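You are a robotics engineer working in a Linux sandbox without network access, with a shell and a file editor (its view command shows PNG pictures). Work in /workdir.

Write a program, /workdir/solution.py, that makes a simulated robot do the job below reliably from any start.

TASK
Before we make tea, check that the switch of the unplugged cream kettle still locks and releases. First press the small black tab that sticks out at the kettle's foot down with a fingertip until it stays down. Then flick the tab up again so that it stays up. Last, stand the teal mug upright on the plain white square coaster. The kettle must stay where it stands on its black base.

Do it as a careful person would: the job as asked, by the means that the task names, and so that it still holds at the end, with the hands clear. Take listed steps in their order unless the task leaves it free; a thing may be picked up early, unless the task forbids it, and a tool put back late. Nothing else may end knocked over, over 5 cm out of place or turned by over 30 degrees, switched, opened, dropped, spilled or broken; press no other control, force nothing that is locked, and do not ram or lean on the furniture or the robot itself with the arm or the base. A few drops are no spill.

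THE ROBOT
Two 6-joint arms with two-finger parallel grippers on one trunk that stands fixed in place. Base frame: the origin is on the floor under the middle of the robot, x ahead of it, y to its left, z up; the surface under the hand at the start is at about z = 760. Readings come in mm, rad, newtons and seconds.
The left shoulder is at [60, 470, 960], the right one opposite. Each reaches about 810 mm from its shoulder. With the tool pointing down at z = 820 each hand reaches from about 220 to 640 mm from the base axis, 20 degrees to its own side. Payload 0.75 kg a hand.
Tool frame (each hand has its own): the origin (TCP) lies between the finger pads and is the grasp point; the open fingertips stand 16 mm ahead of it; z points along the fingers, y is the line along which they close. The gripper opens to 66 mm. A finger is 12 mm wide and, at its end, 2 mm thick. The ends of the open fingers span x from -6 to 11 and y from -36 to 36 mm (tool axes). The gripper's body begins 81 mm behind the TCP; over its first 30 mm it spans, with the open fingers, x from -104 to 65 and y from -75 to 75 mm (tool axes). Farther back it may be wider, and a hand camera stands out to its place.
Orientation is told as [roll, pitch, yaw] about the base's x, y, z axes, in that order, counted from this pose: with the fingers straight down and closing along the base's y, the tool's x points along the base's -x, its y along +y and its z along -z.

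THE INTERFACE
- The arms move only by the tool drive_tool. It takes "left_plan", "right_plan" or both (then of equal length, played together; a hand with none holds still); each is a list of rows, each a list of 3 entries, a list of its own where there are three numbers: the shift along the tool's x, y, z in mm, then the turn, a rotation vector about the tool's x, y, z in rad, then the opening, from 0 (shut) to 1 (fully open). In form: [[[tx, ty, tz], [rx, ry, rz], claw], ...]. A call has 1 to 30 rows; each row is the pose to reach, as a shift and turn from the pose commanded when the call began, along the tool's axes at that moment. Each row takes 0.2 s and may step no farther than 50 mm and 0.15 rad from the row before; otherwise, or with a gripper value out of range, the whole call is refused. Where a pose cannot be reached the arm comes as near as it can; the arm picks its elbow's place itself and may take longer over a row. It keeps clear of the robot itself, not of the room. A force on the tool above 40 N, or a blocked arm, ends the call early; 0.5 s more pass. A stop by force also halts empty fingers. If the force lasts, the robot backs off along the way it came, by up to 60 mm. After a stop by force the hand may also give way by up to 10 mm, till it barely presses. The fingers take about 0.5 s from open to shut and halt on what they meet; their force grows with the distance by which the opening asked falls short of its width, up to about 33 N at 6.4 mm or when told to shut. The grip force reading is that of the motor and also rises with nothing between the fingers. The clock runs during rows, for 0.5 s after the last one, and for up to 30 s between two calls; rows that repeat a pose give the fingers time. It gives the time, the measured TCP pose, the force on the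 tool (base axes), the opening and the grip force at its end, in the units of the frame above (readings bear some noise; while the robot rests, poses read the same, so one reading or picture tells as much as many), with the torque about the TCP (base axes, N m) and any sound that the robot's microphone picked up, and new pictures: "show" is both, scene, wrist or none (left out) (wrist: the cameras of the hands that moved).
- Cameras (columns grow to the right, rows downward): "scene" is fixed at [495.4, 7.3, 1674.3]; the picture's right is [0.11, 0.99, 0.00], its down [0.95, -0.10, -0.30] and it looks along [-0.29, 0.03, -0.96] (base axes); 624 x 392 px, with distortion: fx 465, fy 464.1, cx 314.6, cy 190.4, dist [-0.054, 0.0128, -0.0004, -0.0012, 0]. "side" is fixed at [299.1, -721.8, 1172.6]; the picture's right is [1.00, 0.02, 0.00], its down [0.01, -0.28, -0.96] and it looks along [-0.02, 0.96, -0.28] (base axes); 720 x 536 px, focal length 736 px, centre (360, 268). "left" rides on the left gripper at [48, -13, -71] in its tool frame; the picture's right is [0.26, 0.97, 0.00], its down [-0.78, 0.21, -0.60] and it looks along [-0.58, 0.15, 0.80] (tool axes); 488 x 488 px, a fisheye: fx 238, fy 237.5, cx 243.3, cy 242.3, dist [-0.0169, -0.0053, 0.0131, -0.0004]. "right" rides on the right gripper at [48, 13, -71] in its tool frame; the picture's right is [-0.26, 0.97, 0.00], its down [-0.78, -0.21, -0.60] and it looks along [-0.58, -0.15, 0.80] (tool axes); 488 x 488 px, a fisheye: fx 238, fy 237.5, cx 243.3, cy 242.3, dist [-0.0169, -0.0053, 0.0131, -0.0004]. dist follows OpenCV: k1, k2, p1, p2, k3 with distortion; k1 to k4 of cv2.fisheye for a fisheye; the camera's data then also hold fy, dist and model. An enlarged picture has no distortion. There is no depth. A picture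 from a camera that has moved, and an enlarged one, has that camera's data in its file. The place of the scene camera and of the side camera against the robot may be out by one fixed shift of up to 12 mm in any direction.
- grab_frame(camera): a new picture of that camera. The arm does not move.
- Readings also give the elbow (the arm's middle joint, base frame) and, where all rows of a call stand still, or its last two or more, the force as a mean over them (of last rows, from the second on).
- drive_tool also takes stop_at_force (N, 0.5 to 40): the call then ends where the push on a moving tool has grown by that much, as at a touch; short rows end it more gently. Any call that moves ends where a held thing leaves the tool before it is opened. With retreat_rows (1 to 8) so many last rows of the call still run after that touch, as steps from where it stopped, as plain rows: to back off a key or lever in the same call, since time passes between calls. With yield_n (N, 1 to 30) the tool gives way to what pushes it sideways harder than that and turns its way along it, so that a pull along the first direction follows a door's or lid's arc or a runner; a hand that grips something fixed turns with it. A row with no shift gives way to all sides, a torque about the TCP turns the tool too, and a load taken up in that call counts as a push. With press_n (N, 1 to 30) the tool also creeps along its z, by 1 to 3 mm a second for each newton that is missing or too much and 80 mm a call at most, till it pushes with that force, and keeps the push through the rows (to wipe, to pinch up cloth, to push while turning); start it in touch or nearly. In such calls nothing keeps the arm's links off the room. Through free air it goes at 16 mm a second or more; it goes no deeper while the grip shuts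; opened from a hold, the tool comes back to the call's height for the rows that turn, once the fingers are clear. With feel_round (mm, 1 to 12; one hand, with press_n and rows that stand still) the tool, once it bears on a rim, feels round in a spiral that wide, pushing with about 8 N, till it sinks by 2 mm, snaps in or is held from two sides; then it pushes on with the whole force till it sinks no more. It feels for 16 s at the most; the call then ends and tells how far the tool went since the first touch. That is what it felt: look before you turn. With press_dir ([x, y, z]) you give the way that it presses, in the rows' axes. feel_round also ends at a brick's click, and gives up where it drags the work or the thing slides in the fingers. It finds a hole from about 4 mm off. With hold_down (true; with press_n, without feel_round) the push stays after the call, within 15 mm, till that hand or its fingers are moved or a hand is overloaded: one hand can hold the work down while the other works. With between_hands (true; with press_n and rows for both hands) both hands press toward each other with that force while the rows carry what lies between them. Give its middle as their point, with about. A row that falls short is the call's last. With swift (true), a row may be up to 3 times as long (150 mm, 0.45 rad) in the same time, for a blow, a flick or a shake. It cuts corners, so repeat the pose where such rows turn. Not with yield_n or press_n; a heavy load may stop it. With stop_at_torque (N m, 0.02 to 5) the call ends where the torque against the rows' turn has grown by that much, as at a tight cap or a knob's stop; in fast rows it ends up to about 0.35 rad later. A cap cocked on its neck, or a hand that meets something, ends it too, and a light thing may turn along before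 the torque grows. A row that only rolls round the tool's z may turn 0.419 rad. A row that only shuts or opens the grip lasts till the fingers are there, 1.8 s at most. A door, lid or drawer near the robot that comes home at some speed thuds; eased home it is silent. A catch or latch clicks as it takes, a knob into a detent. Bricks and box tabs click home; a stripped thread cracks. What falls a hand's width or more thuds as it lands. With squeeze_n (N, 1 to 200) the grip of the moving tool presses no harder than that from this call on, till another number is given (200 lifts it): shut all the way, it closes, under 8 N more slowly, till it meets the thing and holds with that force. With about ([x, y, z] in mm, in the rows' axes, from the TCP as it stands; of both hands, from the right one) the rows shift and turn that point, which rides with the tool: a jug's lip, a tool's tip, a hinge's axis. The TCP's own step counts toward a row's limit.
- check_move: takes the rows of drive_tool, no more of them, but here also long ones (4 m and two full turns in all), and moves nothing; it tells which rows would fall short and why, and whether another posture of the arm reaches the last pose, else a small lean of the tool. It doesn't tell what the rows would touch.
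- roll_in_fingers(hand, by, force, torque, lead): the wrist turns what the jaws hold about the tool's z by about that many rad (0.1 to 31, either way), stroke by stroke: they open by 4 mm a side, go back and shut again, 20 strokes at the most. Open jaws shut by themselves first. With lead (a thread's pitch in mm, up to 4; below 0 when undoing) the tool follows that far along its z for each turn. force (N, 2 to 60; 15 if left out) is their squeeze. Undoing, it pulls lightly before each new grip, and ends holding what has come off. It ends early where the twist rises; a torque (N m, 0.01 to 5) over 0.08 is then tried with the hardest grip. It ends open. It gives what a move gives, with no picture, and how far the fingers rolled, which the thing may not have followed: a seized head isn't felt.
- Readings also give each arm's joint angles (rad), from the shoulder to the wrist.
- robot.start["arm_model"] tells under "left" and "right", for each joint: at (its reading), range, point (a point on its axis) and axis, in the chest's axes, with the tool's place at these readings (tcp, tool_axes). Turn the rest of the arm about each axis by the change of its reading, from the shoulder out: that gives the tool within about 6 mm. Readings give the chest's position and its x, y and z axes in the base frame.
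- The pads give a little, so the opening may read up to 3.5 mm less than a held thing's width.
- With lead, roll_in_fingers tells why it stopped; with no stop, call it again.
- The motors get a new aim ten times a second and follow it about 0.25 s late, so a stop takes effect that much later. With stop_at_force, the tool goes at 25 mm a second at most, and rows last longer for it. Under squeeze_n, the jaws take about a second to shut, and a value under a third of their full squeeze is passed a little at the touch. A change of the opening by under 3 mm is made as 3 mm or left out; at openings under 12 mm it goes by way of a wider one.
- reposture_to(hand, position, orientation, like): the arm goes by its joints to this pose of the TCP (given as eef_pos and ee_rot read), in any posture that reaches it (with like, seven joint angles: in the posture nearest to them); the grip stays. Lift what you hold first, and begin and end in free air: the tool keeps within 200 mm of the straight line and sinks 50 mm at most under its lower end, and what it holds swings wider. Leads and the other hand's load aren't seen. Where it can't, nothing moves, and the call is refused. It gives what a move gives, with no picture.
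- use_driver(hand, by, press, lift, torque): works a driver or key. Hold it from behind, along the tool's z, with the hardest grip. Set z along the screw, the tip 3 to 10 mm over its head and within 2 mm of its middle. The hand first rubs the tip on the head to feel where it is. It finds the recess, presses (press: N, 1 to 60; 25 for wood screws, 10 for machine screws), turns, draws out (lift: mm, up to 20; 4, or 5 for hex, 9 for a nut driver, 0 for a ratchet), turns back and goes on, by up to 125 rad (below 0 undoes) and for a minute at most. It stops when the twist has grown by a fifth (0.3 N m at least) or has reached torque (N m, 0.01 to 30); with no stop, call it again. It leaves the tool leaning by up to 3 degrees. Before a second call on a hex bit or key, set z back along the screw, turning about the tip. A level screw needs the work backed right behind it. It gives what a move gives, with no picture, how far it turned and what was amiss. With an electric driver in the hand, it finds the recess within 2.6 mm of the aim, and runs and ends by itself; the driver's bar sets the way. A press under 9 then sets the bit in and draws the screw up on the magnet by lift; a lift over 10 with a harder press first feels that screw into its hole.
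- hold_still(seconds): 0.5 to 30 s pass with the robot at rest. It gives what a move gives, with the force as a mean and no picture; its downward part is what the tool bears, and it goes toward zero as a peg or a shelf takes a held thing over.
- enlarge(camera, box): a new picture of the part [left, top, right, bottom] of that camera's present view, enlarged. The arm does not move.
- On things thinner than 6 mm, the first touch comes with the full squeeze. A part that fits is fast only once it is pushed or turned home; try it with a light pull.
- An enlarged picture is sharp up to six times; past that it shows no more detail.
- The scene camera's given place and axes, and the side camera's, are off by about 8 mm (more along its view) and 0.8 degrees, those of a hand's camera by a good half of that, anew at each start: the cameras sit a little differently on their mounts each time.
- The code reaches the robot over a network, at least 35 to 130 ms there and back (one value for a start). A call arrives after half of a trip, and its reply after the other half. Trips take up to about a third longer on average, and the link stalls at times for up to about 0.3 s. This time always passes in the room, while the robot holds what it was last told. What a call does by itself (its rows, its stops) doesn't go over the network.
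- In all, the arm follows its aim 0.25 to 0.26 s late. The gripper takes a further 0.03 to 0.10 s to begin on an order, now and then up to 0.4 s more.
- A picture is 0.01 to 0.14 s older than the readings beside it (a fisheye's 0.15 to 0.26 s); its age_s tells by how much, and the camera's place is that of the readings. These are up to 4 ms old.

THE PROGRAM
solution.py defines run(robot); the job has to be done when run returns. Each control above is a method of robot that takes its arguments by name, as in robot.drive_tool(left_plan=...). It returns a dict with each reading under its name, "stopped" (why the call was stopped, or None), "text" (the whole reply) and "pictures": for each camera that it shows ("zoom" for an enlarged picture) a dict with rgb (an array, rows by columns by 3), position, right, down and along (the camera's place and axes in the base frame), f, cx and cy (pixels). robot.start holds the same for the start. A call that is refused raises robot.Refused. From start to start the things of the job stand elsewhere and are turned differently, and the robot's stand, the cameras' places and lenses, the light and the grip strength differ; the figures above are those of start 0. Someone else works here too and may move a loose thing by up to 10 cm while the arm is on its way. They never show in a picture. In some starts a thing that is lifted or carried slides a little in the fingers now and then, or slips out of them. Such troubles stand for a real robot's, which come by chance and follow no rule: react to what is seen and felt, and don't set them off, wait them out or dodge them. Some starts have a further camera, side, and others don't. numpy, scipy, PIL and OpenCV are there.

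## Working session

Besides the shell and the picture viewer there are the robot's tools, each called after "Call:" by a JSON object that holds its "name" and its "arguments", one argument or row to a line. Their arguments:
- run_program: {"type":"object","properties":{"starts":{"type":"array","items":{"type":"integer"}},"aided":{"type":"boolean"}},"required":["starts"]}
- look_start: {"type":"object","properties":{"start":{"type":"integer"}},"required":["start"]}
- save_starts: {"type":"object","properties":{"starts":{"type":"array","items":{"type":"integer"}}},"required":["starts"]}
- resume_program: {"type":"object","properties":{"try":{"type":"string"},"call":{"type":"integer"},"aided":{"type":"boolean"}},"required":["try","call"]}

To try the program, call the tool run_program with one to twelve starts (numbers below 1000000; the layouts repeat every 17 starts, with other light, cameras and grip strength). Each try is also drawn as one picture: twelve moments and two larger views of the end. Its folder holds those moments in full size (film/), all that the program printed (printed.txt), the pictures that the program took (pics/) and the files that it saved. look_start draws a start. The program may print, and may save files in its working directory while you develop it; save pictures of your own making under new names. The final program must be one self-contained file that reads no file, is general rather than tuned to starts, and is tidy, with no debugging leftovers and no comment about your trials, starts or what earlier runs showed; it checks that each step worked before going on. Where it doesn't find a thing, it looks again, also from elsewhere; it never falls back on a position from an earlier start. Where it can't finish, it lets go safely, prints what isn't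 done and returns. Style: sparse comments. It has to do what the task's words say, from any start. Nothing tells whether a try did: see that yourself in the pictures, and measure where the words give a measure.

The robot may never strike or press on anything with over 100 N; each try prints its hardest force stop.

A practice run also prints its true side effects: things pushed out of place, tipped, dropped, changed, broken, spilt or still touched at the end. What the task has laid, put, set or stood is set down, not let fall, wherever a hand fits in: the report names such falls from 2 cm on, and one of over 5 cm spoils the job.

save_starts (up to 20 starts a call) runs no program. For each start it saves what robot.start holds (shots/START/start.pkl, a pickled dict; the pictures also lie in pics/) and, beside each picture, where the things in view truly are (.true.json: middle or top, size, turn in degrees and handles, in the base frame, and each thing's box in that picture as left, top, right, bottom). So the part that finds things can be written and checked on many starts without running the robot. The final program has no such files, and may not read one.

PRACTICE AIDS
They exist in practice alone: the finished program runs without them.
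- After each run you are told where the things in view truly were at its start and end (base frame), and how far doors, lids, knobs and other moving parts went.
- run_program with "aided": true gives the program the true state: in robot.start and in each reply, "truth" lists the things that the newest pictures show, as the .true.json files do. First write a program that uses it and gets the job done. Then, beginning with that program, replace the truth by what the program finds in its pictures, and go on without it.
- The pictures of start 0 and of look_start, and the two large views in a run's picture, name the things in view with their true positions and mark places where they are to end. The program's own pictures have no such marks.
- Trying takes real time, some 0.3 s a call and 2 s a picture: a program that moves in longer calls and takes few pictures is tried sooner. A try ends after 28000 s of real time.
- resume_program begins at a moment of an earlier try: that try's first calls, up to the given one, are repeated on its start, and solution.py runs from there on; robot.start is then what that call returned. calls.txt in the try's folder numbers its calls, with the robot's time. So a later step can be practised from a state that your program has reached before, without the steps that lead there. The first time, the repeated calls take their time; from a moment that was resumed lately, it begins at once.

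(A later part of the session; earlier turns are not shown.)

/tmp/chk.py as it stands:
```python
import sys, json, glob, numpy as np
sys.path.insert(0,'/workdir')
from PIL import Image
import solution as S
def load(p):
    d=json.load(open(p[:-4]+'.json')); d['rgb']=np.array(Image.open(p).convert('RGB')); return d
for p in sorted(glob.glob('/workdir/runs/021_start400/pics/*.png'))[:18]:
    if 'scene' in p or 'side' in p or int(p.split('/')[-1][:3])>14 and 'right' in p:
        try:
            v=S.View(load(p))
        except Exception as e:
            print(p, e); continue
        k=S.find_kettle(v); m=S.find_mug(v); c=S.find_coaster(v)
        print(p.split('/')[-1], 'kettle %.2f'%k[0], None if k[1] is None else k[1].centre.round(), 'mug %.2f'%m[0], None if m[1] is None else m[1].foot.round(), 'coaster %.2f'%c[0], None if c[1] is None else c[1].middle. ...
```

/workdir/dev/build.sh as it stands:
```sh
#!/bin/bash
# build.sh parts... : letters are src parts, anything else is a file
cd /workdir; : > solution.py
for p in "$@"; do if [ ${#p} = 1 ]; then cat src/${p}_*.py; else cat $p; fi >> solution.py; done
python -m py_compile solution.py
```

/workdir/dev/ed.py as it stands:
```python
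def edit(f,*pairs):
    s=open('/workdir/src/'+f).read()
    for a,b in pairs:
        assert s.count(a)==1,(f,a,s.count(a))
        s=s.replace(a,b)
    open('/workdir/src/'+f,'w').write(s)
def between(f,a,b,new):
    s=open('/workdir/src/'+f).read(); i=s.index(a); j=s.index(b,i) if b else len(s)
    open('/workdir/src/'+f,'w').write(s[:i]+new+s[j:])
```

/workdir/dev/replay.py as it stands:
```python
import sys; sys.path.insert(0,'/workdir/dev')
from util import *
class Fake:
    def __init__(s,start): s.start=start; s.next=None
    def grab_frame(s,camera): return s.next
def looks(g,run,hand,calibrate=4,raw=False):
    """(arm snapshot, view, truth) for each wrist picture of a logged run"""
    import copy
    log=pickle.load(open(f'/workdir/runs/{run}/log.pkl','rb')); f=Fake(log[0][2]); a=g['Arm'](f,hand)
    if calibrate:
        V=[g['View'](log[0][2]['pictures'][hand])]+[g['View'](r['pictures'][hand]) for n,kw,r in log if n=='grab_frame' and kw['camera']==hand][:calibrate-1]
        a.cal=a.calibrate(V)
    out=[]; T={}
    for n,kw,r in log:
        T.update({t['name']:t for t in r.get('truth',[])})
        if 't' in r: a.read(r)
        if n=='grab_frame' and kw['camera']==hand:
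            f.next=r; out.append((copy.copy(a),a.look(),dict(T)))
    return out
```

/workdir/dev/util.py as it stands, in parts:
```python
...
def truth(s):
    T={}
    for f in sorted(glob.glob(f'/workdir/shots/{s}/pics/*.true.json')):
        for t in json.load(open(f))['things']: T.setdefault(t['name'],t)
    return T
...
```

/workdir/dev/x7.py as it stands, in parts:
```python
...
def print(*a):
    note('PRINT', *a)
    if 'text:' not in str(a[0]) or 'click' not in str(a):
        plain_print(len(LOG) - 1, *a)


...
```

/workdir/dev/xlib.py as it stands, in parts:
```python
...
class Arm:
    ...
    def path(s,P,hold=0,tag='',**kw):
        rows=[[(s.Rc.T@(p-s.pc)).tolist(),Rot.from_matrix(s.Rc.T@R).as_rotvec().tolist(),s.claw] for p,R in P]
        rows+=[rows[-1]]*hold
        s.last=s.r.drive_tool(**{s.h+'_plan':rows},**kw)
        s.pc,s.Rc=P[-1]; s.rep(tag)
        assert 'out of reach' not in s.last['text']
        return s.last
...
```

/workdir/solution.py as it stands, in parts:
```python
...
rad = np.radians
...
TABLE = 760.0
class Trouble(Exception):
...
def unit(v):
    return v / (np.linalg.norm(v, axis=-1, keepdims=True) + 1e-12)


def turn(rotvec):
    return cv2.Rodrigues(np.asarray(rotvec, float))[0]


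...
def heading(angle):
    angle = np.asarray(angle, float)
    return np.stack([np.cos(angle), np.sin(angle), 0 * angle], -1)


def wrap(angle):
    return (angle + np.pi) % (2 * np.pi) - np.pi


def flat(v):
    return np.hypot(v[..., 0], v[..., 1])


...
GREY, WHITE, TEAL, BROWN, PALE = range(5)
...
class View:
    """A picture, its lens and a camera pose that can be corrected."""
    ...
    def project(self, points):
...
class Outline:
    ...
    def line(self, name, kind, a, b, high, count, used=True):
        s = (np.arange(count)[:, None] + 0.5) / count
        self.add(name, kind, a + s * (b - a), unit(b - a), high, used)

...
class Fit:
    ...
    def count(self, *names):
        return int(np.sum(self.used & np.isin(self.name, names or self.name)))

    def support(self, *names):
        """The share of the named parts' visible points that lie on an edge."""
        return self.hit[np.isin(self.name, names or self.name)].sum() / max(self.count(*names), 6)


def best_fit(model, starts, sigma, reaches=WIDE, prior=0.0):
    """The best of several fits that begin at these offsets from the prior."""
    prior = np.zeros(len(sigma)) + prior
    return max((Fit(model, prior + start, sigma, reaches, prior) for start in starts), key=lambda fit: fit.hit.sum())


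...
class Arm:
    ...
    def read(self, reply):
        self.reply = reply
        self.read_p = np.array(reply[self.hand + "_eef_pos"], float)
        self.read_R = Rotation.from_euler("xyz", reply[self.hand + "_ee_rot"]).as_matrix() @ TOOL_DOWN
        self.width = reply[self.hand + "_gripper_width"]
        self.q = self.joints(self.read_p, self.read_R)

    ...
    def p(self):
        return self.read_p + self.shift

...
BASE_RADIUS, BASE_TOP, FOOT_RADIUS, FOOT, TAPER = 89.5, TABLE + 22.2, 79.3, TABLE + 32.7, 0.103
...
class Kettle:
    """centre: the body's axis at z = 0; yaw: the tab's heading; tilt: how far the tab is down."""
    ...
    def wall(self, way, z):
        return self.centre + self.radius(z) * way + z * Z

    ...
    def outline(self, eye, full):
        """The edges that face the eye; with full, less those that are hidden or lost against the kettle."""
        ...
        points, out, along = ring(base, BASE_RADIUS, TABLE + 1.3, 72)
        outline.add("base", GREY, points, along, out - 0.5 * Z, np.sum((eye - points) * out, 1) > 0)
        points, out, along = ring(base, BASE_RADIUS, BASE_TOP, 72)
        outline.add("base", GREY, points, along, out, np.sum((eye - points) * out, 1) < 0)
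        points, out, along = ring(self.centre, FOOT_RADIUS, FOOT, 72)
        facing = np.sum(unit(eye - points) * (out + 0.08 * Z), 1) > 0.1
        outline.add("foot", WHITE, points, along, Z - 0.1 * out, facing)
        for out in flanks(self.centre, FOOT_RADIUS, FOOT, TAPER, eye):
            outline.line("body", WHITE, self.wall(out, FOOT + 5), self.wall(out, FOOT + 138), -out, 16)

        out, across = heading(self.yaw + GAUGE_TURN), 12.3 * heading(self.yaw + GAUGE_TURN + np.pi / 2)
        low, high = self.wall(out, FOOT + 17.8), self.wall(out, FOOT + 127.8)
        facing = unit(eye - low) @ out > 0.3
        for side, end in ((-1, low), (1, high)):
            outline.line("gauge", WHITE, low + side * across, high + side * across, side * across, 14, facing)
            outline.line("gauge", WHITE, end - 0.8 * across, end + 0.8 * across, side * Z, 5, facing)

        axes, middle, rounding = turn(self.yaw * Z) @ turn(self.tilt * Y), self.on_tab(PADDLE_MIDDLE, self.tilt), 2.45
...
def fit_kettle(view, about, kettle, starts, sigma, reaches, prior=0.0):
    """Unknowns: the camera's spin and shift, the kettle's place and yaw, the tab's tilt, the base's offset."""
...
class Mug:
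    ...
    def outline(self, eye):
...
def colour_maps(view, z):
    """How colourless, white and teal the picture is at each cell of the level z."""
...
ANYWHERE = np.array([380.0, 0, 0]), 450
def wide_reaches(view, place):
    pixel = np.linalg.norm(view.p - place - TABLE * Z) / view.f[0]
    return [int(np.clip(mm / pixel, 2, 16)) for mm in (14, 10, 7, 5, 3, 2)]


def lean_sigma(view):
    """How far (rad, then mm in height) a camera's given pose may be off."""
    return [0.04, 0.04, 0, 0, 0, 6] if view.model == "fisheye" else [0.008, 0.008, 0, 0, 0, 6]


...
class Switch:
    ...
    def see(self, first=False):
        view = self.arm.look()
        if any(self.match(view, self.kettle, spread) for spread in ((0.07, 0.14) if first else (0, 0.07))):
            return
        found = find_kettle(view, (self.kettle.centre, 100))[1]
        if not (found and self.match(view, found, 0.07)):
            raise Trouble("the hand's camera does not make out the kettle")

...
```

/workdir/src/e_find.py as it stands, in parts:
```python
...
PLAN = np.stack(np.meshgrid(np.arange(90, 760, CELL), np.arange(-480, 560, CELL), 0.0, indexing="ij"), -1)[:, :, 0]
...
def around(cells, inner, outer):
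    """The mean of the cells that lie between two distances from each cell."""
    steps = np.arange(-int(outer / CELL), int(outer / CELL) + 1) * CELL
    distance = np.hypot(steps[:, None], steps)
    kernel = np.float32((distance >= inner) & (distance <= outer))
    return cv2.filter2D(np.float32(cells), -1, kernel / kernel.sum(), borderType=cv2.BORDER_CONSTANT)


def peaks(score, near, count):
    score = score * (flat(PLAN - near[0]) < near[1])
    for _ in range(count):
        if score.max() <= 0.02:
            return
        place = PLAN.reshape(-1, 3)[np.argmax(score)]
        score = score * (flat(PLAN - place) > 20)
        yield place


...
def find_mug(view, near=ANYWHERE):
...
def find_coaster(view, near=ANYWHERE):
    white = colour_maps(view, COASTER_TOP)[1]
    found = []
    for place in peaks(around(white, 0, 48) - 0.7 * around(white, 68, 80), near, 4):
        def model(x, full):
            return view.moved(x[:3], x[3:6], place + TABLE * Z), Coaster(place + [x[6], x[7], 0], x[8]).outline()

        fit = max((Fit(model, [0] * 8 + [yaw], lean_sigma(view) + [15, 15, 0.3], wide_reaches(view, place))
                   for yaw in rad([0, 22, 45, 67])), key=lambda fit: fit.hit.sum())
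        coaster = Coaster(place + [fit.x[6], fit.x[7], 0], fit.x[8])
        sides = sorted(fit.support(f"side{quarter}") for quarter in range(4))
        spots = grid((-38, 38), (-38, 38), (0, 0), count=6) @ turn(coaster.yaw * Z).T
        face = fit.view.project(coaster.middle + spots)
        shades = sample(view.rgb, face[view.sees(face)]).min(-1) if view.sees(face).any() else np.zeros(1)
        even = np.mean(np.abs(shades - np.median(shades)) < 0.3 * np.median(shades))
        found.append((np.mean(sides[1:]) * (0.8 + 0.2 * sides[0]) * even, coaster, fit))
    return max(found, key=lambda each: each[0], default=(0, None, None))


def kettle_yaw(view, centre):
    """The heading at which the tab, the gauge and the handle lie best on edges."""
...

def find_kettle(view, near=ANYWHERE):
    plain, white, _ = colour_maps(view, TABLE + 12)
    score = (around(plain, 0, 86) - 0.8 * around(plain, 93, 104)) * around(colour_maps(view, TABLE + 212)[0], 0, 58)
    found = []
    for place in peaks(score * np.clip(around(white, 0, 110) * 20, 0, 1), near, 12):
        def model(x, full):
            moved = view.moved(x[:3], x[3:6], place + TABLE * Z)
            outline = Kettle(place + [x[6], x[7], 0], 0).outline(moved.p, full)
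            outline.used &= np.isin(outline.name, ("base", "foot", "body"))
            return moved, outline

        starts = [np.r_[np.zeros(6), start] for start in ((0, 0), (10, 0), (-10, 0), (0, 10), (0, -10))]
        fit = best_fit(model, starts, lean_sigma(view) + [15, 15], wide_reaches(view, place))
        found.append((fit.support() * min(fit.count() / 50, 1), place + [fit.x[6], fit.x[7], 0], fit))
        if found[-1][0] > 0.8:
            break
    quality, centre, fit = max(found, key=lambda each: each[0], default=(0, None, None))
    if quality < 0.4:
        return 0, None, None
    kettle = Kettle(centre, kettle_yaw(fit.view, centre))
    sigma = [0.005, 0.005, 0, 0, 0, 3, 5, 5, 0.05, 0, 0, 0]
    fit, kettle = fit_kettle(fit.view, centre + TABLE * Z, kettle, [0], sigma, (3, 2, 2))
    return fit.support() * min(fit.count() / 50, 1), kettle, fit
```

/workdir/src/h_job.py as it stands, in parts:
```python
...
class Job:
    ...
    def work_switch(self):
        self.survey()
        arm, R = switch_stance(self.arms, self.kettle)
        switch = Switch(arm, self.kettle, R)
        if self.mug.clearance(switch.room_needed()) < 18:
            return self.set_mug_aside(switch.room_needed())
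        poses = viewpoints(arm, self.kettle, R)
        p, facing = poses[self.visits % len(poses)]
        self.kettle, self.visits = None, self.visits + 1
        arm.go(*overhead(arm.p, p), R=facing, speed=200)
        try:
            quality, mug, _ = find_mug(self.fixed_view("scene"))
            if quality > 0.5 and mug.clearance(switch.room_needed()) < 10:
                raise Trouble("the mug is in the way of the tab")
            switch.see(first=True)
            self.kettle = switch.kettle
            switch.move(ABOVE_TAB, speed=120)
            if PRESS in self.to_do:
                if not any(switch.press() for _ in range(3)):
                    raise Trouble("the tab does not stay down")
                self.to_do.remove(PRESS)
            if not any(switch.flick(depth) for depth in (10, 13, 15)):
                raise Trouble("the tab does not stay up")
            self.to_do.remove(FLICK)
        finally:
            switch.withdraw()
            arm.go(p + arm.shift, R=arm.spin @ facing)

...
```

```bash
cd /workdir && python - <<'E'
import sys; sys.path.insert(0,'dev')
from ed import *
edit('e_find.py',
 ('''def peaks(score, near, count):
''','''def peaks(score, near, count):
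    """The best places in turn; each damps its surroundings, so that no one patch takes them all."""
'''),
 ('''        score = score * (flat(PLAN - place) > 20)
''','''        score = score * np.select([flat(PLAN - place) <= 20, flat(PLAN - place) < 70], [0, 0.9], 1)
'''),
 ('0, 1), near, 12):','0, 1), near, 18):'),
 ('around(white, 68, 80), near, 4):','around(white, 68, 80), near, 5):'))
E
dev/build.sh a b c d e f g h; diff keep/v3_final.py solution.py
cat > dev/tsurvey.py <<'E'
import sys, json, glob, numpy as np, os
os.environ['OMP_NUM_THREADS']='1'
sys.path.insert(0,'/workdir'); sys.path.insert(0,'/workdir/dev')
from PIL import Image
from solution import *
from replay import truth
cv2.setNumThreads(1)
def load(p):
    d=json.load(open(p[:-4]+'.json')); d['rgb']=np.array(Image.open(p).convert('RGB')); return d
rows=[]
for run in [r for r in sorted(glob.glob('runs/*')) if int(r[5:8])>=10][int(sys.argv[1])::2]:
    s=int(run.split('start')[1].split('_')[0]); ps=[p for p in sorted(glob.glob(run+'/pics/*_scene.png')) if '/000_' not in p]
    if not ps: continue
    view=View(load(ps[0])); T=truth(s%17); m=T['mug']
    q,k,_=find_kettle(view); a=(q, 999 if k is None else flat(k.centre-T['kettle base']['centre']), 0 if k is None else abs(np.degrees(wrap(k.yaw-rad(-65)))))
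    q,k,_=find_mug(view); b=(q, 999 if k is None else flat(k.foot-np.array(m['centre'])+19*heading(rad(m['yaw']))))
    q,k,_=find_coaster(view); c=(q, 999 if k is None else flat(k.middle-T['blank coaster']['centre']))
    rows.append(a+b+c)
    if a[0]<0.68 or a[1]>30 or a[2]>12 or b[0]<0.62 or b[1]>30 or c[0]<0.75 or c[1]>30: print(run[5:], np.round(rows[-1],2), flush=True)
R=np.array(rows); print(len(R),'min',R.min(0).round(2),'max',R.max(0).round(2))
E
python dev/tsurvey.py 0 > /tmp/s0.txt 2>&1 & python dev/tsurvey.py 1 > /tmp/s1.txt 2>&1; wait; cat /tmp/s0.txt /tmp/s1.txt; python /tmp/chk.py | head -5
```

```text
665a666
>     """The best places in turn; each damps its surroundings, so that no one patch takes them all."""
671c672
<         score = score * (flat(PLAN - place) > 20)
---
>         score = score * np.select([flat(PLAN - place) <= 20, flat(PLAN - place) < 70], [0, 0.9], 1)
709c710
<     for place in peaks(around(white, 0, 48) - 0.7 * around(white, 68, 80), near, 4):
---
>     for place in peaks(around(white, 0, 48) - 0.7 * around(white, 68, 80), near, 5):
746c747
<     for place in peaks(score * np.clip(around(white, 0, 110) * 20, 0, 1), near, 12):
---
>     for place in peaks(score * np.clip(around(white, 0, 110) * 20, 0, 1), near, 18):
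013_start134 [ 0.56 14.75  0.48  0.92 19.4   1.   20.49]
015_start153 [ 0.85 29.    0.56  0.85 31.75  1.   32.41]
017_start210 [ 0.88  8.8   0.1   0.6  10.57  1.    8.72]
017_start212 [0.85 3.78 0.14 0.61 2.92 1.   4.13]
018_start210 [ 0.87  8.77  0.09  0.6  10.58  1.    8.72]
55 min [0.56 0.63 0.   0.6  2.17 0.97 0.98] max [ 0.97 29.    1.53  1.   31.75  1.   32.41]
013_start118 [ 0.91 25.49  0.28  0.94 33.66  1.   28.79]
020_start308 [ 0.88 26.32  0.1   0.59 27.84  1.   26.64]
020_start321 [ 0.77 14.22  0.36  0.61  9.85  1.   12.75]
021_start402 [  0.48  12.25 140.     0.99  11.78   0.92  11.07]
021_start410 [0.67 6.07 0.21 0.67 6.95 1.   6.54]
56 min [0.48 1.59 0.06 0.59 1.39 0.92 1.82] max [  0.94  27.11 140.     1.    33.66   1.    28.79]
000_scene.png kettle 0.76 [359. 218.   0.] mug 0.86 [ 476. -175.  760.] coaster 1.00 [415.  13. 764.]
000_side.png kettle 0.00 None mug 0.92 [ 472. -178.  760.] coaster 0.59 [ 618. -330.  764.]
010_scene.png kettle 0.75 [359. 217.   0.] mug 0.86 [ 476. -175.  760.] coaster 1.00 [415.  13. 764.]
011_side.png kettle 0.00 None mug 0.92 [ 472. -179.  760.] coaster 0.58 [ 618. -330.  764.]
013_scene.png kettle 0.76 [360. 217.   0.] mug 0.85 [ 476. -175.  760.] coaster 1.00 [415.  13. 764.]
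```

```bash
cd /workdir && ls runs/021_start402/pics | grep png | head -16 | tr '\n' ' '; cat > /tmp/chk3.py <<'E'
import sys, json, glob, numpy as np, cv2
sys.path.insert(0,'/workdir'); sys.path.insert(0,'/workdir/dev')
from PIL import Image
from solution import *
def load(p):
    d=json.load(open(p[:-4]+'.json')); d['rgb']=np.array(Image.open(p).convert('RGB')); return d
tiles=[]
for run in ('021_start402','013_start134'):
  for p in [p for p in sorted(glob.glob(f'/workdir/runs/{run}/pics/*.png')) if ('scene' in p or 'side' in p) and '/000_' not in p][:2]:
    pic=load(p); view=View(pic); q,k,fit=find_kettle(view)
    print(p[-28:], round(q,2), k and (k.centre.round(), np.degrees(wrap(k.yaw)).round()), fit and [(n,fit.count(n),round(fit.support(n),2)) for n in ('base','foot','body','gauge','tab')])
    if k is None: continue
    c=np.int32(fit.view.project(k.centre+(TABLE+90)*Z)); s=4; r=55 if 'scene' in p else 130; s=440/(2*r)
    img=np.pad(pic['rgb'],((200,200),(200,200),(0,0)))[c[1]+200-r:c[1]+200+r,c[0]+200-r:c[0]+200+r]
    img=cv2.resize(img,(440,440),interpolation=cv2.INTER_CUBIC); raw=img.copy()
    for u,used,h in zip(fit.view.project(fit.outline.points),fit.used,fit.hit):
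        if used: cv2.circle(img,tuple(np.int32((u-c+r+0.5)*s)),2,(0,255,0) if h>0.5 else (255,0,0),-1)
    tiles.append(np.vstack([raw,img]))
Image.fromarray(np.hstack(tiles)).save('/tmp/k402.png')
E
python /tmp/chk3.py
```

```text
000_left.png 000_right.png 000_scene.png 000_side.png 002_left.png 004_left.png 007_right.png 009_right.png 010_scene.png 011_side.png 018_scene.png 019_left.png 022_left.png 024_left.png 026_left.png 029_left.png _start402/pics/010_scene.png 0.48 (array([392., 211.,   0.]), np.float64(75.0)) [('base', 46, np.float32(0.3)), ('foot', 0, np.float32(0.0)), ('body', 16, np.float32(1.0)), ('gauge', 0, np.float32(0.0)), ('tab', 0, np.float32(0.0))]
1_start402/pics/011_side.png 0.91 (array([390., 215.,   0.]), np.float64(-65.0)) [('base', 46, np.float32(0.86)), ('foot', 33, np.float32(0.91)), ('body', 32, np.float32(0.91)), ('gauge', 38, np.float32(0.97)), ('tab', 0, np.float32(0.0))]
_start134/pics/010_scene.png 0.56 (array([364., 275.,   0.]), np.float64(-65.0)) [('base', 49, np.float32(0.69)), ('foot', 19, np.float32(0.53)), ('body', 32, np.float32(0.03)), ('gauge', 0, np.float32(0.0)), ('tab', 40, np.float32(0.83))]
3_start134/pics/011_side.png 0.96 (array([338., 273.,   0.]), np.float64(-65.0)) [('base', 46, np.float32(0.93)), ('foot', 28, np.float32(1.0)), ('body', 32, np.float32(0.93)), ('gauge', 38, np.float32(0.97)), ('tab', 0, np.float32(0.0))]
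```

View /tmp/k402.png

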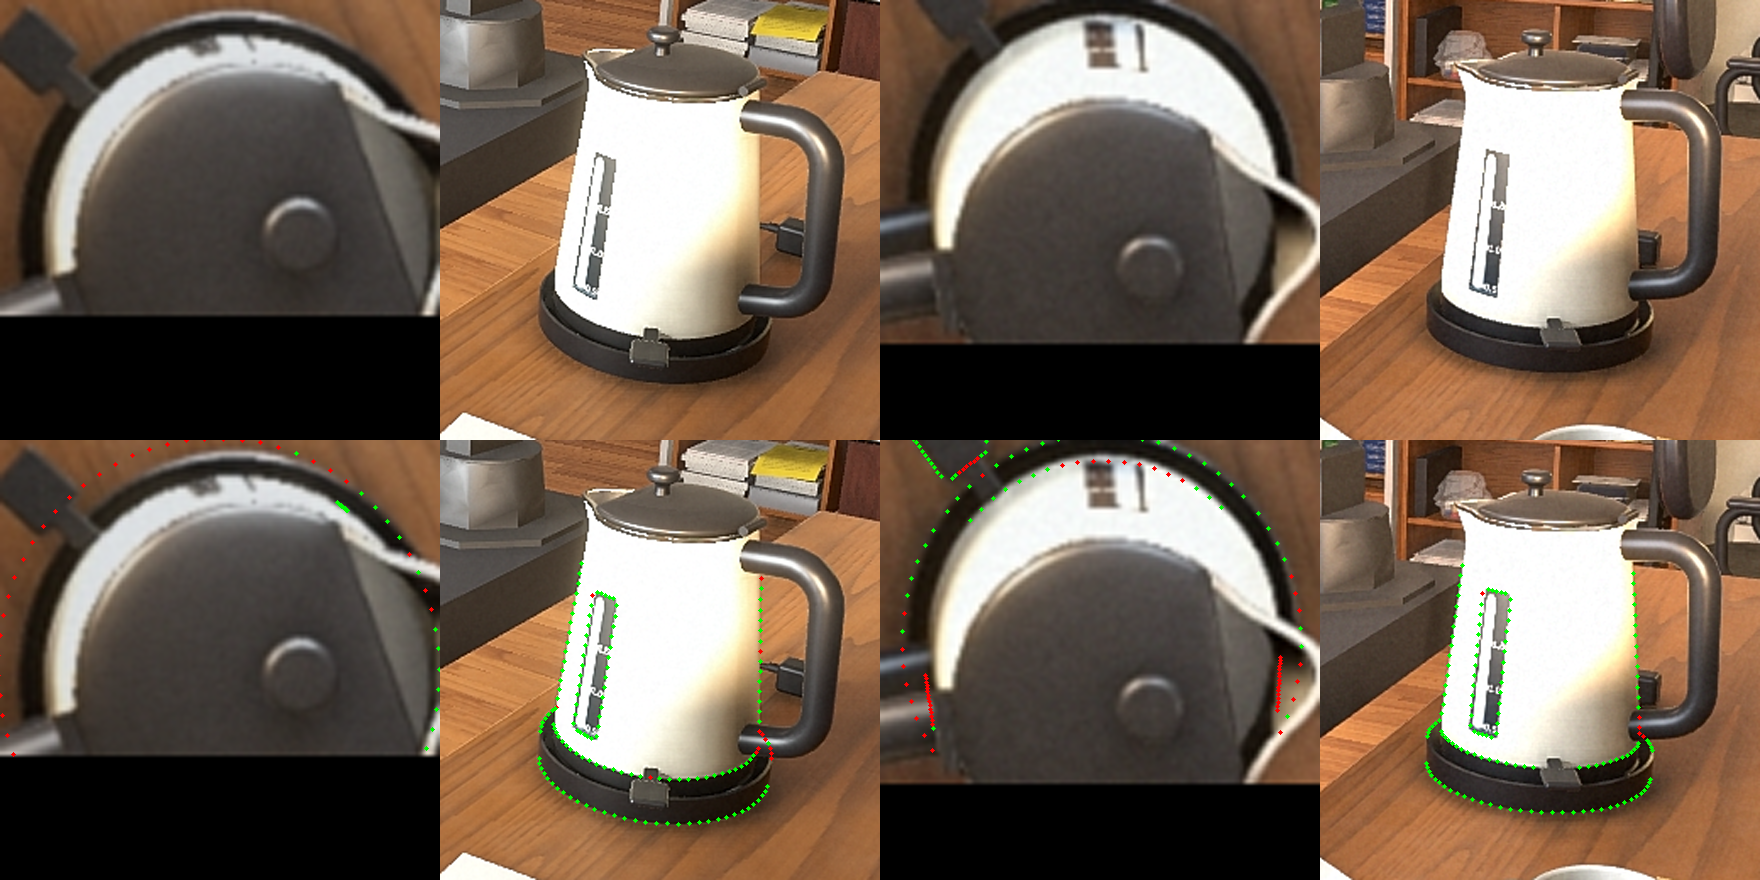

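```bash
cd /workdir && python - <<'E'
import sys; sys.path.insert(0,'dev')
from ed import *
import glob
fd=[f.split('/')[-1] for f in glob.glob('src/d_*.py')][0]
edit(fd,
 ('''            outline.line("body", WHITE, self.wall(out, FOOT + 5), self.wall(out, FOOT + 138), -out, 16)
''','''            low, high = self.wall(out, FOOT + 5), self.wall(out, FOOT + 138)
            outline.line("body", WHITE, low, high, -out, 16, abs(unit(high - low) @ unit(eye - low)) < 0.96)
'''))
edit('e_find.py',
 ('''    return fit.support() * min(fit.count() / 50, 1), kettle, fit
''','''    return min(fit.support() * min(fit.count() / 50, 1), fit.support("tab", "gauge") + 0.2), kettle, fit
'''))
edit('h_job.py',
 ('''            switch.see(first=True)
            self.kettle = switch.kettle
''','''            expected = switch.kettle
            switch.see(first=True)
            self.kettle = switch.kettle
            if abs(wrap(self.kettle.yaw - expected.yaw)) > 0.3 or flat(self.kettle.centre - expected.centre) > 50:
                raise Trouble("the kettle does not stand as it was first seen")
'''))
E
dev/build.sh a b c d e f g h; awk 'length>118' solution.py
python dev/tsurvey.py 0 > /tmp/s0.txt 2>&1 & python dev/tsurvey.py 1 > /tmp/s1.txt 2>&1; wait; cat /tmp/s0.txt /tmp/s1.txt; python /tmp/chk3.py
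```

```text
015_start153 [ 0.81 29.98  0.49  0.85 31.75  1.   32.41]
017_start210 [ 0.85  9.31  0.26  0.6  10.57  1.    8.72]
017_start212 [0.79 4.35 0.19 0.61 2.92 1.   4.13]
018_start210 [ 0.85  9.34  0.24  0.6  10.58  1.    8.72]
55 min [0.69 0.56 0.   0.6  2.17 0.97 0.98] max [ 0.97 29.98  1.69  1.   31.75  1.   32.41]
011_start25 [ 0.62 11.59  0.36  0.79  5.89  1.   10.09]
013_start118 [ 0.91 25.49  0.28  0.94 33.66  1.   28.79]
020_start308 [ 0.84 25.65  0.12  0.59 27.84  1.   26.64]
020_start312 [  0.   999.     0.     0.88   1.93   1.     5.87]
020_start321 [ 0.84 13.79  0.63  0.61  9.85  1.   12.75]
56 min [0.   1.59 0.   0.59 1.39 0.92 1.82] max [  0.92 999.     1.37   1.    33.66   1.    28.79]
_start402/pics/010_scene.png 0.84 (array([387., 221.,   0.]), np.float64(-65.0)) [('base', 44, np.float32(0.79)), ('foot', 0, np.float32(0.0)), ('body', 0, np.float32(0.0)), ('gauge', 0, np.float32(0.0)), ('tab', 40, np.float32(0.91))]
1_start402/pics/011_side.png 0.91 (array([390., 215.,   0.]), np.float64(-65.0)) [('base', 46, np.float32(0.86)), ('foot', 33, np.float32(0.91)), ('body', 32, np.float32(0.91)), ('gauge', 38, np.float32(0.97)), ('tab', 0, np.float32(0.0))]
_start134/pics/010_scene.png 0.72 (array([364., 275.,   0.]), np.float64(-65.0)) [('base', 49, np.float32(0.69)), ('foot', 19, np.float32(0.58)), ('body', 0, np.float32(0.0)), ('gauge', 0, np.float32(0.0)), ('tab', 40, np.float32(0.83))]
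3_start134/pics/011_side.png 0.96 (array([338., 273.,   0.]), np.float64(-65.0)) [('base', 46, np.float32(0.93)), ('foot', 28, np.float32(1.0)), ('body', 32, np.float32(0.93)), ('gauge', 38, np.float32(0.97)), ('tab', 0, np.float32(0.0))]
```

```bash
cd /workdir && cat > /tmp/chk4.py <<'E'
import sys, json, glob, numpy as np, cv2
sys.path.insert(0,'/workdir'); sys.path.insert(0,'/workdir/dev')
from PIL import Image
from solution import *
from replay import truth
def load(p):
    d=json.load(open(p[:-4]+'.json')); d['rgb']=np.array(Image.open(p).convert('RGB')); return d
tiles=[]
for run in ('020_start312','011_start25'):
    p=[p for p in sorted(glob.glob(f'/workdir/runs/{run}/pics/*_scene.png')) if '/000_' not in p][0]
    pic=load(p); view=View(pic); K=np.array(truth(int(run.split('start')[1])%17)['kettle base']['centre'])*[1,1,0]
    plain, white, _ = colour_maps(view, TABLE + 12)
    score = (around(plain, 0, 86) - 0.8 * around(plain, 93, 104)) * around(colour_maps(view, TABLE + 212)[0], 0, 58)
    best=None
    for i,place in enumerate(peaks(score * np.clip(around(white, 0, 110) * 20, 0, 1), ANYWHERE, 18)):
        def model(x, full):
            moved = view.moved(x[:3], x[3:6], place + TABLE * Z)
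            outline = Kettle(place + [x[6], x[7], 0], 0).outline(moved.p, full)
            outline.used &= np.isin(outline.name, ("base", "foot", "body"))
            return moved, outline
        starts = [np.r_[np.zeros(6), start] for start in ((0, 0), (10, 0), (-10, 0), (0, 10), (0, -10))]
        fit = best_fit(model, starts, lean_sigma(view) + [15, 15], wide_reaches(view, place))
        q=fit.support() * min(fit.count() / 50, 1)
        if flat(place-K)<50 or q>0.3: print(run,i,(place-K)[:2].round(),(place+[*fit.x[6:8],0]-K)[:2].round(),round(q,2),[(n,fit.count(n),round(float(fit.support(n)),2)) for n in ('base','foot','body')])
        if flat(place-K)<50 and (best is None or q>best[0]): best=q,fit
    fit=best[1]; img=cv2.resize(pic['rgb'],None,fx=1.3,fy=1.3,interpolation=cv2.INTER_CUBIC)
    for u,used,h in zip(fit.view.project(fit.outline.points),fit.used,fit.hit):
        if used: cv2.circle(img,tuple(np.int32((u+0.5)*1.3)),1,(0,255,0) if h>0.5 else (255,0,0),-1)
    tiles.append(img)
Image.fromarray(np.hstack(tiles)).save('/tmp/k312.png')
E
python /tmp/chk4.py
```

```text
020_start312 0 [-8. -9.] [-5. -5.] 0.38 [('base', 37, 0.51), ('foot', 0, 0.0), ('body', 0, 0.0)]
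020_start312 1 [-26. -18.] [-30. -19.] 0.27 [('base', 40, 0.34), ('foot', 0, 0.0), ('body', 0, 0.0)]
020_start312 4 [  1. -27.] [ -3. -34.] 0.3 [('base', 40, 0.38), ('foot', 0, 0.0), ('body', 0, 0.0)]
020_start312 9 [-26.   3.] [-27.  -4.] 0.28 [('base', 35, 0.4), ('foot', 0, 0.0), ('body', 0, 0.0)]
020_start312 16 [-17. -36.] [-21. -38.] 0.32 [('base', 49, 0.33), ('foot', 2, 0.0), ('body', 0, 0.0)]
011_start25 0 [-11.  -8.] [-10.  -7.] 0.58 [('base', 48, 0.68), ('foot', 24, 0.38), ('body', 0, 0.0)]
011_start25 3 [  4. -23.] [-8. -8.] 0.53 [('base', 48, 0.44), ('foot', 24, 0.71), ('body', 0, 0.0)]
011_start25 7 [ 22. -32.] [ 19. -36.] 0.16 [('base', 48, 0.21), ('foot', 21, 0.05), ('body', 0, 0.0)]
011_start25 12 [-38.   7.] [-25.  -4.] 0.36 [('base', 48, 0.25), ('foot', 25, 0.58), ('body', 0, 0.0)]
011_start25 17 [-29. -17.] [-11.  -7.] 0.55 [('base', 48, 0.72), ('foot', 24, 0.21), ('body', 0, 0.0)]
```

View /tmp/k312.png

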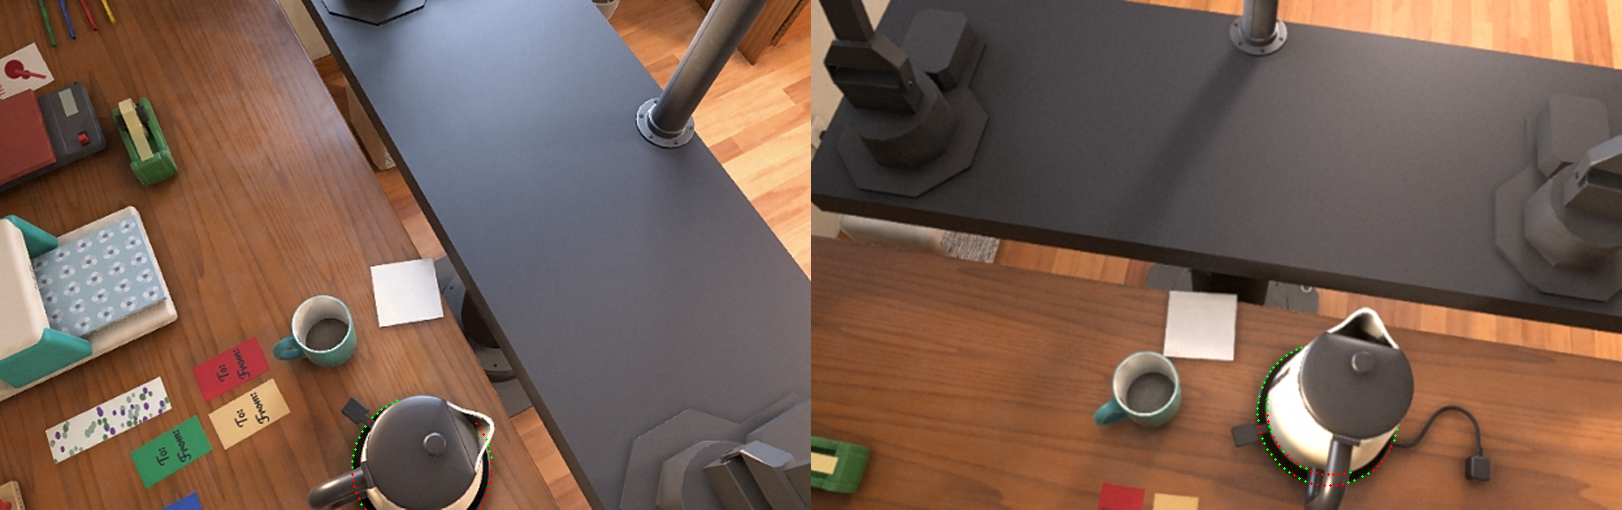

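```bash
cd /workdir && python - <<'E'
import sys; sys.path.insert(0,'dev')
from ed import *
s=open('src/e_find.py').read()
i=s.index('    quality, centre, fit = max(found, key=lambda each: each[0], default=(0, None, None))')
tail=s[i:]; print(repr(tail[-200:]))
j=s.index('kettle, fit\n',i+200)+len('kettle, fit\n')
s=s[:i]+'''    found.sort(key=lambda each: -each[0])
    found = [turned_kettle(fit.view, centre) for quality, centre, fit in found[:3] if quality > 0.3]
    return max(found, key=lambda each: each[0], default=(0, None, None))
'''+s[j:]
s=s.replace('''def find_kettle(view''','''def turned_kettle(view, centre):
    """Fits the whole kettle where its body was found; the tab or the gauge has to bear out its turn."""
    kettle, sigma = Kettle(centre, kettle_yaw(view, centre)), [0.005, 0.005, 0, 0, 0, 3, 5, 5, 0.05, 0, 0, 0]
    fit, kettle = fit_kettle(view, centre + TABLE * Z, kettle, [0], sigma, (3, 2, 2))
    return min(fit.support() * min(fit.count() / 50, 1), fit.support("tab", "gauge") + 0.2), kettle, fit


def find_kettle(view''')
open('src/e_find.py','w').write(s)
E
dev/build.sh a b c d e f g h; awk 'length>118' solution.py; diff keep/v3_final.py solution.py
cat > dev/tkettle.py <<'E'
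"""find_kettle, old against new, on the fixed cameras' pictures and on hand pictures taken from afar."""
import sys, json, glob, numpy as np, os, importlib.util
sys.path.insert(0,'/workdir'); sys.path.insert(0,'/workdir/dev')
from PIL import Image
import solution as new
from solution import *
from replay import truth
sp=importlib.util.spec_from_file_location('old','/workdir/keep/v3_final.py'); old=importlib.util.module_from_spec(sp); sp.loader.exec_module(old)
cv2.setNumThreads(1)
def load(p):
    d=json.load(open(p[:-4]+'.json')); d['rgb']=np.array(Image.open(p).convert('RGB')); return d
from collections import Counter
C=Counter()
for run in [r for r in sorted(glob.glob('runs/*')) if int(r[5:8]) in (12,13,16,17,20,21,22)][int(sys.argv[1])::2]:
    s=int(run.split('start')[1].split('_')[0]); K=truth(s%17)['kettle base']['centre']
    ps=sorted(glob.glob(run+'/pics/*.png')); sc=[p for p in ps if '_scene' in p and '/000_' not in p]
    pick={'scene':sc[0]}
    if os.path.exists(run+'/pics/000_side.png'): pick['side']=run+'/pics/000_side.png'
    pick['park']=[p for p in ps if '_left' in p][2]
    after=[p for p in ps if '_left' in p and p>sc[0]]
    if after: pick['first']=after[0]
    for kind,p in pick.items():
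        res=[]
        for m in (old,new) if kind!='scene' else (new,):
            q,k,_=m.find_kettle(m.View(load(p)))
            right=k is not None and flat(k.centre-K)<70 and abs(wrap(k.yaw-rad(-65)))<0.25
            r='miss' if q<=0.55 else 'ok' if right else 'WRONG'; C[kind,m.__name__,r]+=1
            res.append((r,round(float(q),2),right))
        if res[-1][0]=='WRONG' or (not res[-1][2] and res[-1][1]>0.47) or (kind=='scene' and res[-1][1]<0.65) or res[0][0]=='ok'!=res[-1][0]: print(run[5:],kind,res,flush=True)
print(sorted(C.items()))
E
(timeout 1700 python dev/tkettle.py 0 > /tmp/s0.txt 2>&1 & timeout 1700 python dev/tkettle.py 1 > /tmp/s1.txt 2>&1; wait); cat /tmp/s0.txt /tmp/s1.txt
```

```text
'0]\n    fit, kettle = fit_kettle(fit.view, centre + TABLE * Z, kettle, [0], sigma, (3, 2, 2))\n    return min(fit.support() * min(fit.count() / 50, 1), fit.support("tab", "gauge") + 0.2), kettle, fit\n\n\n'
463c463,464
<             outline.line("body", WHITE, self.wall(out, FOOT + 5), self.wall(out, FOOT + 138), -out, 16)
---
>             low, high = self.wall(out, FOOT + 5), self.wall(out, FOOT + 138)
>             outline.line("body", WHITE, low, high, -out, 16, abs(unit(high - low) @ unit(eye - low)) < 0.96)
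665a667
>     """The best places in turn; each damps its surroundings, so that no one patch takes them all."""
671c673
<         score = score * (flat(PLAN - place) > 20)
---
>         score = score * np.select([flat(PLAN - place) <= 20, flat(PLAN - place) < 70], [0, 0.9], 1)
709c711
<     for place in peaks(around(white, 0, 48) - 0.7 * around(white, 68, 80), near, 4):
---
>     for place in peaks(around(white, 0, 48) - 0.7 * around(white, 68, 80), near, 5):
741a744,750
> def turned_kettle(view, centre):
>     """Fits the whole kettle where its body was found; the tab or the gauge has to bear out its turn."""
>     kettle, sigma = Kettle(centre, kettle_yaw(view, centre)), [0.005, 0.005, 0, 0, 0, 3, 5, 5, 0.05, 0, 0, 0]
>     fit, kettle = fit_kettle(view, centre + TABLE * Z, kettle, [0], sigma, (3, 2, 2))
>     return min(fit.support() * min(fit.count() / 50, 1), fit.support("tab", "gauge") + 0.2), kettle, fit
> 
> 
746c755
<     for place in peaks(score * np.clip(around(white, 0, 110) * 20, 0, 1), near, 12):
---
>     for place in peaks(score * np.clip(around(white, 0, 110) * 20, 0, 1), near, 18):
758,764c767,769
<     quality, centre, fit = max(found, key=lambda each: each[0], default=(0, None, None))
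<     if quality < 0.4:
<         return 0, None, None
<     kettle = Kettle(centre, kettle_yaw(fit.view, centre))
<     sigma = [0.005, 0.005, 0, 0, 0, 3, 5, 5, 0.05, 0, 0, 0]
<     fit, kettle = fit_kettle(fit.view, centre + TABLE * Z, kettle, [0], sigma, (3, 2, 2))
<     return fit.support() * min(fit.count() / 50, 1), kettle, fit
---
>     found.sort(key=lambda each: -each[0])
>     found = [turned_kettle(fit.view, centre) for quality, centre, fit in found[:3] if quality > 0.3]
>     return max(found, key=lambda each: each[0], default=(0, None, None))
1258a1264
>             expected = switch.kettle
1260a1267,1268
>             if abs(wrap(self.kettle.yaw - expected.yaw)) > 0.3 or flat(self.kettle.centre - expected.centre) > 50:
>                 raise Trouble("the kettle does not stand as it was first seen")
Still running in the background as job /tmp/bash_jobs.1000/fd51c83bb847 (pid 7485).
```

```bash
cat /tmp/s0.txt /tmp/s1.txt
```

```text
012_start107 park [('WRONG', 0.88, np.False_), ('WRONG', 0.87, np.False_)]
012_start109 park [('WRONG', 0.7, np.False_), ('miss', 0.53, np.False_)]
012_start114 park [('miss', 0.0, False), ('WRONG', 0.63, np.False_)]
013_start111 park [('WRONG', 0.8, np.False_), ('WRONG', 0.71, np.False_)]
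013_start113 park [('WRONG', 0.66, np.False_), ('WRONG', 0.69, np.False_)]
013_start117 park [('ok', 0.93, np.True_), ('miss', 0.2, np.True_)]
013_start126 first [('ok', 0.65, np.True_), ('miss', 0.38, np.True_)]
013_start134 park [('WRONG', 0.82, np.False_), ('WRONG', 0.76, np.False_)]
016_start161 park [('ok', 0.78, np.True_), ('miss', 0.2, np.True_)]
016_start173 park [('WRONG', 0.74, np.False_), ('WRONG', 0.6, np.False_)]
016_start177 park [('WRONG', 0.6, np.False_), ('WRONG', 0.61, np.False_)]
016_start183 park [('WRONG', 0.66, np.False_), ('miss', 0.53, np.False_)]
017_start214 park [('ok', 0.9, np.True_), ('miss', 0.2, np.True_)]
017_start216 park [('WRONG', 0.77, np.False_), ('miss', 0.53, np.False_)]
017_start219 park [('ok', 0.81, np.True_), ('miss', 0.2, np.True_)]
020_start295 side [('miss', 0.51, np.False_), ('miss', 0.51, np.False_)]
020_start295 park [('WRONG', 0.75, np.False_), ('WRONG', 0.7, np.False_)]
020_start297 park [('ok', 0.88, np.True_), ('miss', 0.2, np.True_)]
020_start304 park [('ok', 0.89, np.True_), ('miss', 0.2, np.True_)]
020_start321 park [('ok', 0.89, np.True_), ('miss', 0.2, np.True_)]
021_start400 park [('WRONG', 0.81, np.False_), ('WRONG', 0.75, np.False_)]
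021_start400 first [('ok', 0.69, np.True_), ('miss', 0.32, np.False_)]
021_start404 park [('WRONG', 0.8, np.False_), ('WRONG', 0.57, np.False_)]
021_start406 park [('ok', 0.84, np.True_), ('miss', 0.2, np.True_)]
021_start408 park [('ok', 0.91, np.True_), ('miss', 0.2, np.True_)]
021_start410 park [('ok', 0.65, np.True_), ('miss', 0.2, np.True_)]
012_start102 park [('ok', 0.85, np.True_), ('miss', 0.2, np.True_)]
012_start104 park [('WRONG', 0.79, np.False_), ('WRONG', 0.77, np.False_)]
012_start110 park [('ok', 0.9, np.True_), ('miss', 0.2, np.True_)]
013_start112 park [('ok', 0.91, np.True_), ('miss', 0.2, np.True_)]
013_start131 park [('ok', 0.91, np.True_), ('miss', 0.2, np.True_)]
016_start159 park [('ok', 0.87, np.True_), ('miss', 0.2, np.True_)]
016_start178 park [('ok', 0.72, np.True_), ('miss', 0.2, np.True_)]
017_start213 park [('WRONG', 0.83, np.False_), ('WRONG', 0.81, np.False_)]
017_start215 park [('WRONG', 0.71, np.False_), ('WRONG', 0.61, np.False_)]
017_start215 first [('ok', 0.69, np.True_), ('miss', 0.39, np.False_)]
017_start217 park [('WRONG', 0.69, np.False_), ('WRONG', 0.69, np.False_)]
017_start220 park [('WRONG', 0.78, np.False_), ('WRONG', 0.63, np.False_)]
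020_start296 park [('WRONG', 0.74, np.False_), ('WRONG', 0.57, np.False_)]
020_start302 park [('WRONG', 0.56, np.False_), ('miss', 0.54, np.False_)]
020_start307 park [('WRONG', 0.76, np.False_), ('miss', 0.49, np.False_)]
020_start311 park [('WRONG', 0.7, np.False_), ('miss', 0.49, np.False_)]
020_start313 park [('WRONG', 0.59, np.False_), ('miss', 0.52, np.False_)]
020_start338 park [('WRONG', 0.84, np.False_), ('WRONG', 0.84, np.False_)]
021_start401 park [('WRONG', 0.8, np.False_), ('WRONG', 0.8, np.False_)]
021_start405 park [('WRONG', 0.82, np.False_), ('WRONG', 0.82, np.False_)]
021_start409 park [('ok', 0.89, np.True_), ('miss', 0.2, np.True_)]
021_start411 park [('WRONG', 0.67, np.False_), ('miss', 0.51, np.False_)]
022_start415 park [('WRONG', 0.75, np.False_), ('miss', 0.5, np.False_)]
[(('first', 'old', 'miss'), 1), (('first', 'old', 'ok'), 33), (('first', 'solution', 'miss'), 1), (('first', 'solution', 'ok'), 33), (('park', 'old', 'WRONG'), 24), (('park', 'old', 'miss'), 7), (('park', 'old', 'ok'), 7), (('park', 'solution', 'WRONG'), 9), (('park', 'solution', 'miss'), 29), (('scene', 'solution', 'ok'), 38), (('side', 'old', 'miss'), 7), (('side', 'old', 'ok'), 31), (('side', 'solution', 'miss'), 6), (('side', 'solution', 'ok'), 32)]
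```

```bash
cd /workdir && tail -qn1 /tmp/s0.txt /tmp/s1.txt; cat > /tmp/chk5.py <<'E'
import sys, json, glob, numpy as np, cv2
sys.path.insert(0,'/workdir'); sys.path.insert(0,'/workdir/dev')
from PIL import Image
from solution import *
from replay import truth
def load(p):
    d=json.load(open(p[:-4]+'.json')); d['rgb']=np.array(Image.open(p).convert('RGB')); return d
tiles=[]
for run,kind in (('012_start107','park'),('020_start338','park'),('021_start405','park'),('021_start408','park'),('021_start400','first'),('017_start215','first'),('013_start126','first'),('021_start400','park')):
    ps=sorted(glob.glob(f'/workdir/runs/{run}/pics/*.png')); sc=[p for p in ps if '_scene' in p and '/000_' not in p]
    p=[p for p in ps if '_left' in p][2] if kind=='park' else [p for p in ps if '_left' in p and p>sc[0]][0]
    pic=load(p); view=View(pic); K=np.array(truth(int(run.split('start')[1])%17)['kettle base']['centre'])*[1,1,0]
    q,k,fit=find_kettle(view)
    print(run,kind,round(float(q),2),(k.centre-K)[:2].round(),np.degrees(wrap(k.yaw-rad(-65))).round(),[(n,fit.count(n),round(float(fit.support(n)),2)) for n in ('base','foot','body','gauge','tab')])
    img=pic['rgb'].copy()
    for u,used,h in zip(fit.view.project(fit.outline.points),fit.used,fit.hit):
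        if used: cv2.circle(img,tuple(np.int32(u+0.5)),1,(0,255,0) if h>0.5 else (255,0,0),-1)
    tiles.append(img)
Image.fromarray(np.vstack([np.hstack(tiles[:4]),np.hstack(tiles[4:])])).save('/tmp/kpark.png')
E
python /tmp/chk5.py
```

```text
[(('first', 'old', 'miss'), 1), (('first', 'old', 'ok'), 34), (('first', 'solution', 'miss'), 2), (('first', 'solution', 'ok'), 33), (('park', 'old', 'WRONG'), 25), (('park', 'old', 'miss'), 2), (('park', 'old', 'ok'), 12), (('park', 'solution', 'WRONG'), 10), (('park', 'solution', 'miss'), 29), (('scene', 'solution', 'ok'), 39), (('side', 'old', 'miss'), 8), (('side', 'old', 'ok'), 31), (('side', 'solution', 'miss'), 8), (('side', 'solution', 'ok'), 31)]
[(('first', 'old', 'miss'), 1), (('first', 'old', 'ok'), 33), (('first', 'solution', 'miss'), 1), (('first', 'solution', 'ok'), 33), (('park', 'old', 'WRONG'), 24), (('park', 'old', 'miss'), 7), (('park', 'old', 'ok'), 7), (('park', 'solution', 'WRONG'), 9), (('park', 'solution', 'miss'), 29), (('scene', 'solution', 'ok'), 38), (('side', 'old', 'miss'), 7), (('side', 'old', 'ok'), 31), (('side', 'solution', 'miss'), 6), (('side', 'solution', 'ok'), 32)]
012_start107 park 0.87 [-4. 19.] -43.0 [('base', 44, 0.77), ('foot', 26, 1.0), ('body', 32, 0.94), ('gauge', 0, 0.0), ('tab', 5, 0.67)]
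020_start338 park 0.84 [-17. -14.] 51.0 [('base', 41, 0.77), ('foot', 23, 1.0), ('body', 32, 0.97), ('gauge', 0, 0.0), ('tab', 23, 0.65)]
021_start405 park 0.82 [-6. -5.] 52.0 [('base', 44, 0.75), ('foot', 28, 1.0), ('body', 27, 1.0), ('gauge', 0, 0.0), ('tab', 38, 0.62)]
021_start408 park 0.2 [-17. -13.] -4.0 [('base', 42, 0.8), ('foot', 22, 1.0), ('body', 32, 1.0), ('gauge', 0, 0.0), ('tab', 0, 0.0)]
021_start400 first 0.32 [ 344. -393.] -59.0 [('base', 46, 0.23), ('foot', 32, 0.45), ('body', 32, 0.23), ('gauge', 0, 0.0), ('tab', 40, 0.38)]
017_start215 first 0.39 [-19.  19.] -178.0 [('base', 42, 0.06), ('foot', 27, 0.22), ('body', 32, 0.97), ('gauge', 0, 0.0), ('tab', 5, 0.29)]
013_start126 first 0.38 [-25. -10.] 1.0 [('base', 40, 0.35), ('foot', 27, 0.22), ('body', 32, 0.5), ('gauge', 38, 0.5), ('tab', 40, 0.33)]
021_start400 park 0.75 [27.  5.] 57.0 [('base', 43, 0.74), ('foot', 26, 1.0), ('body', 32, 1.0), ('gauge', 0, 0.0), ('tab', 34, 0.55)]
```

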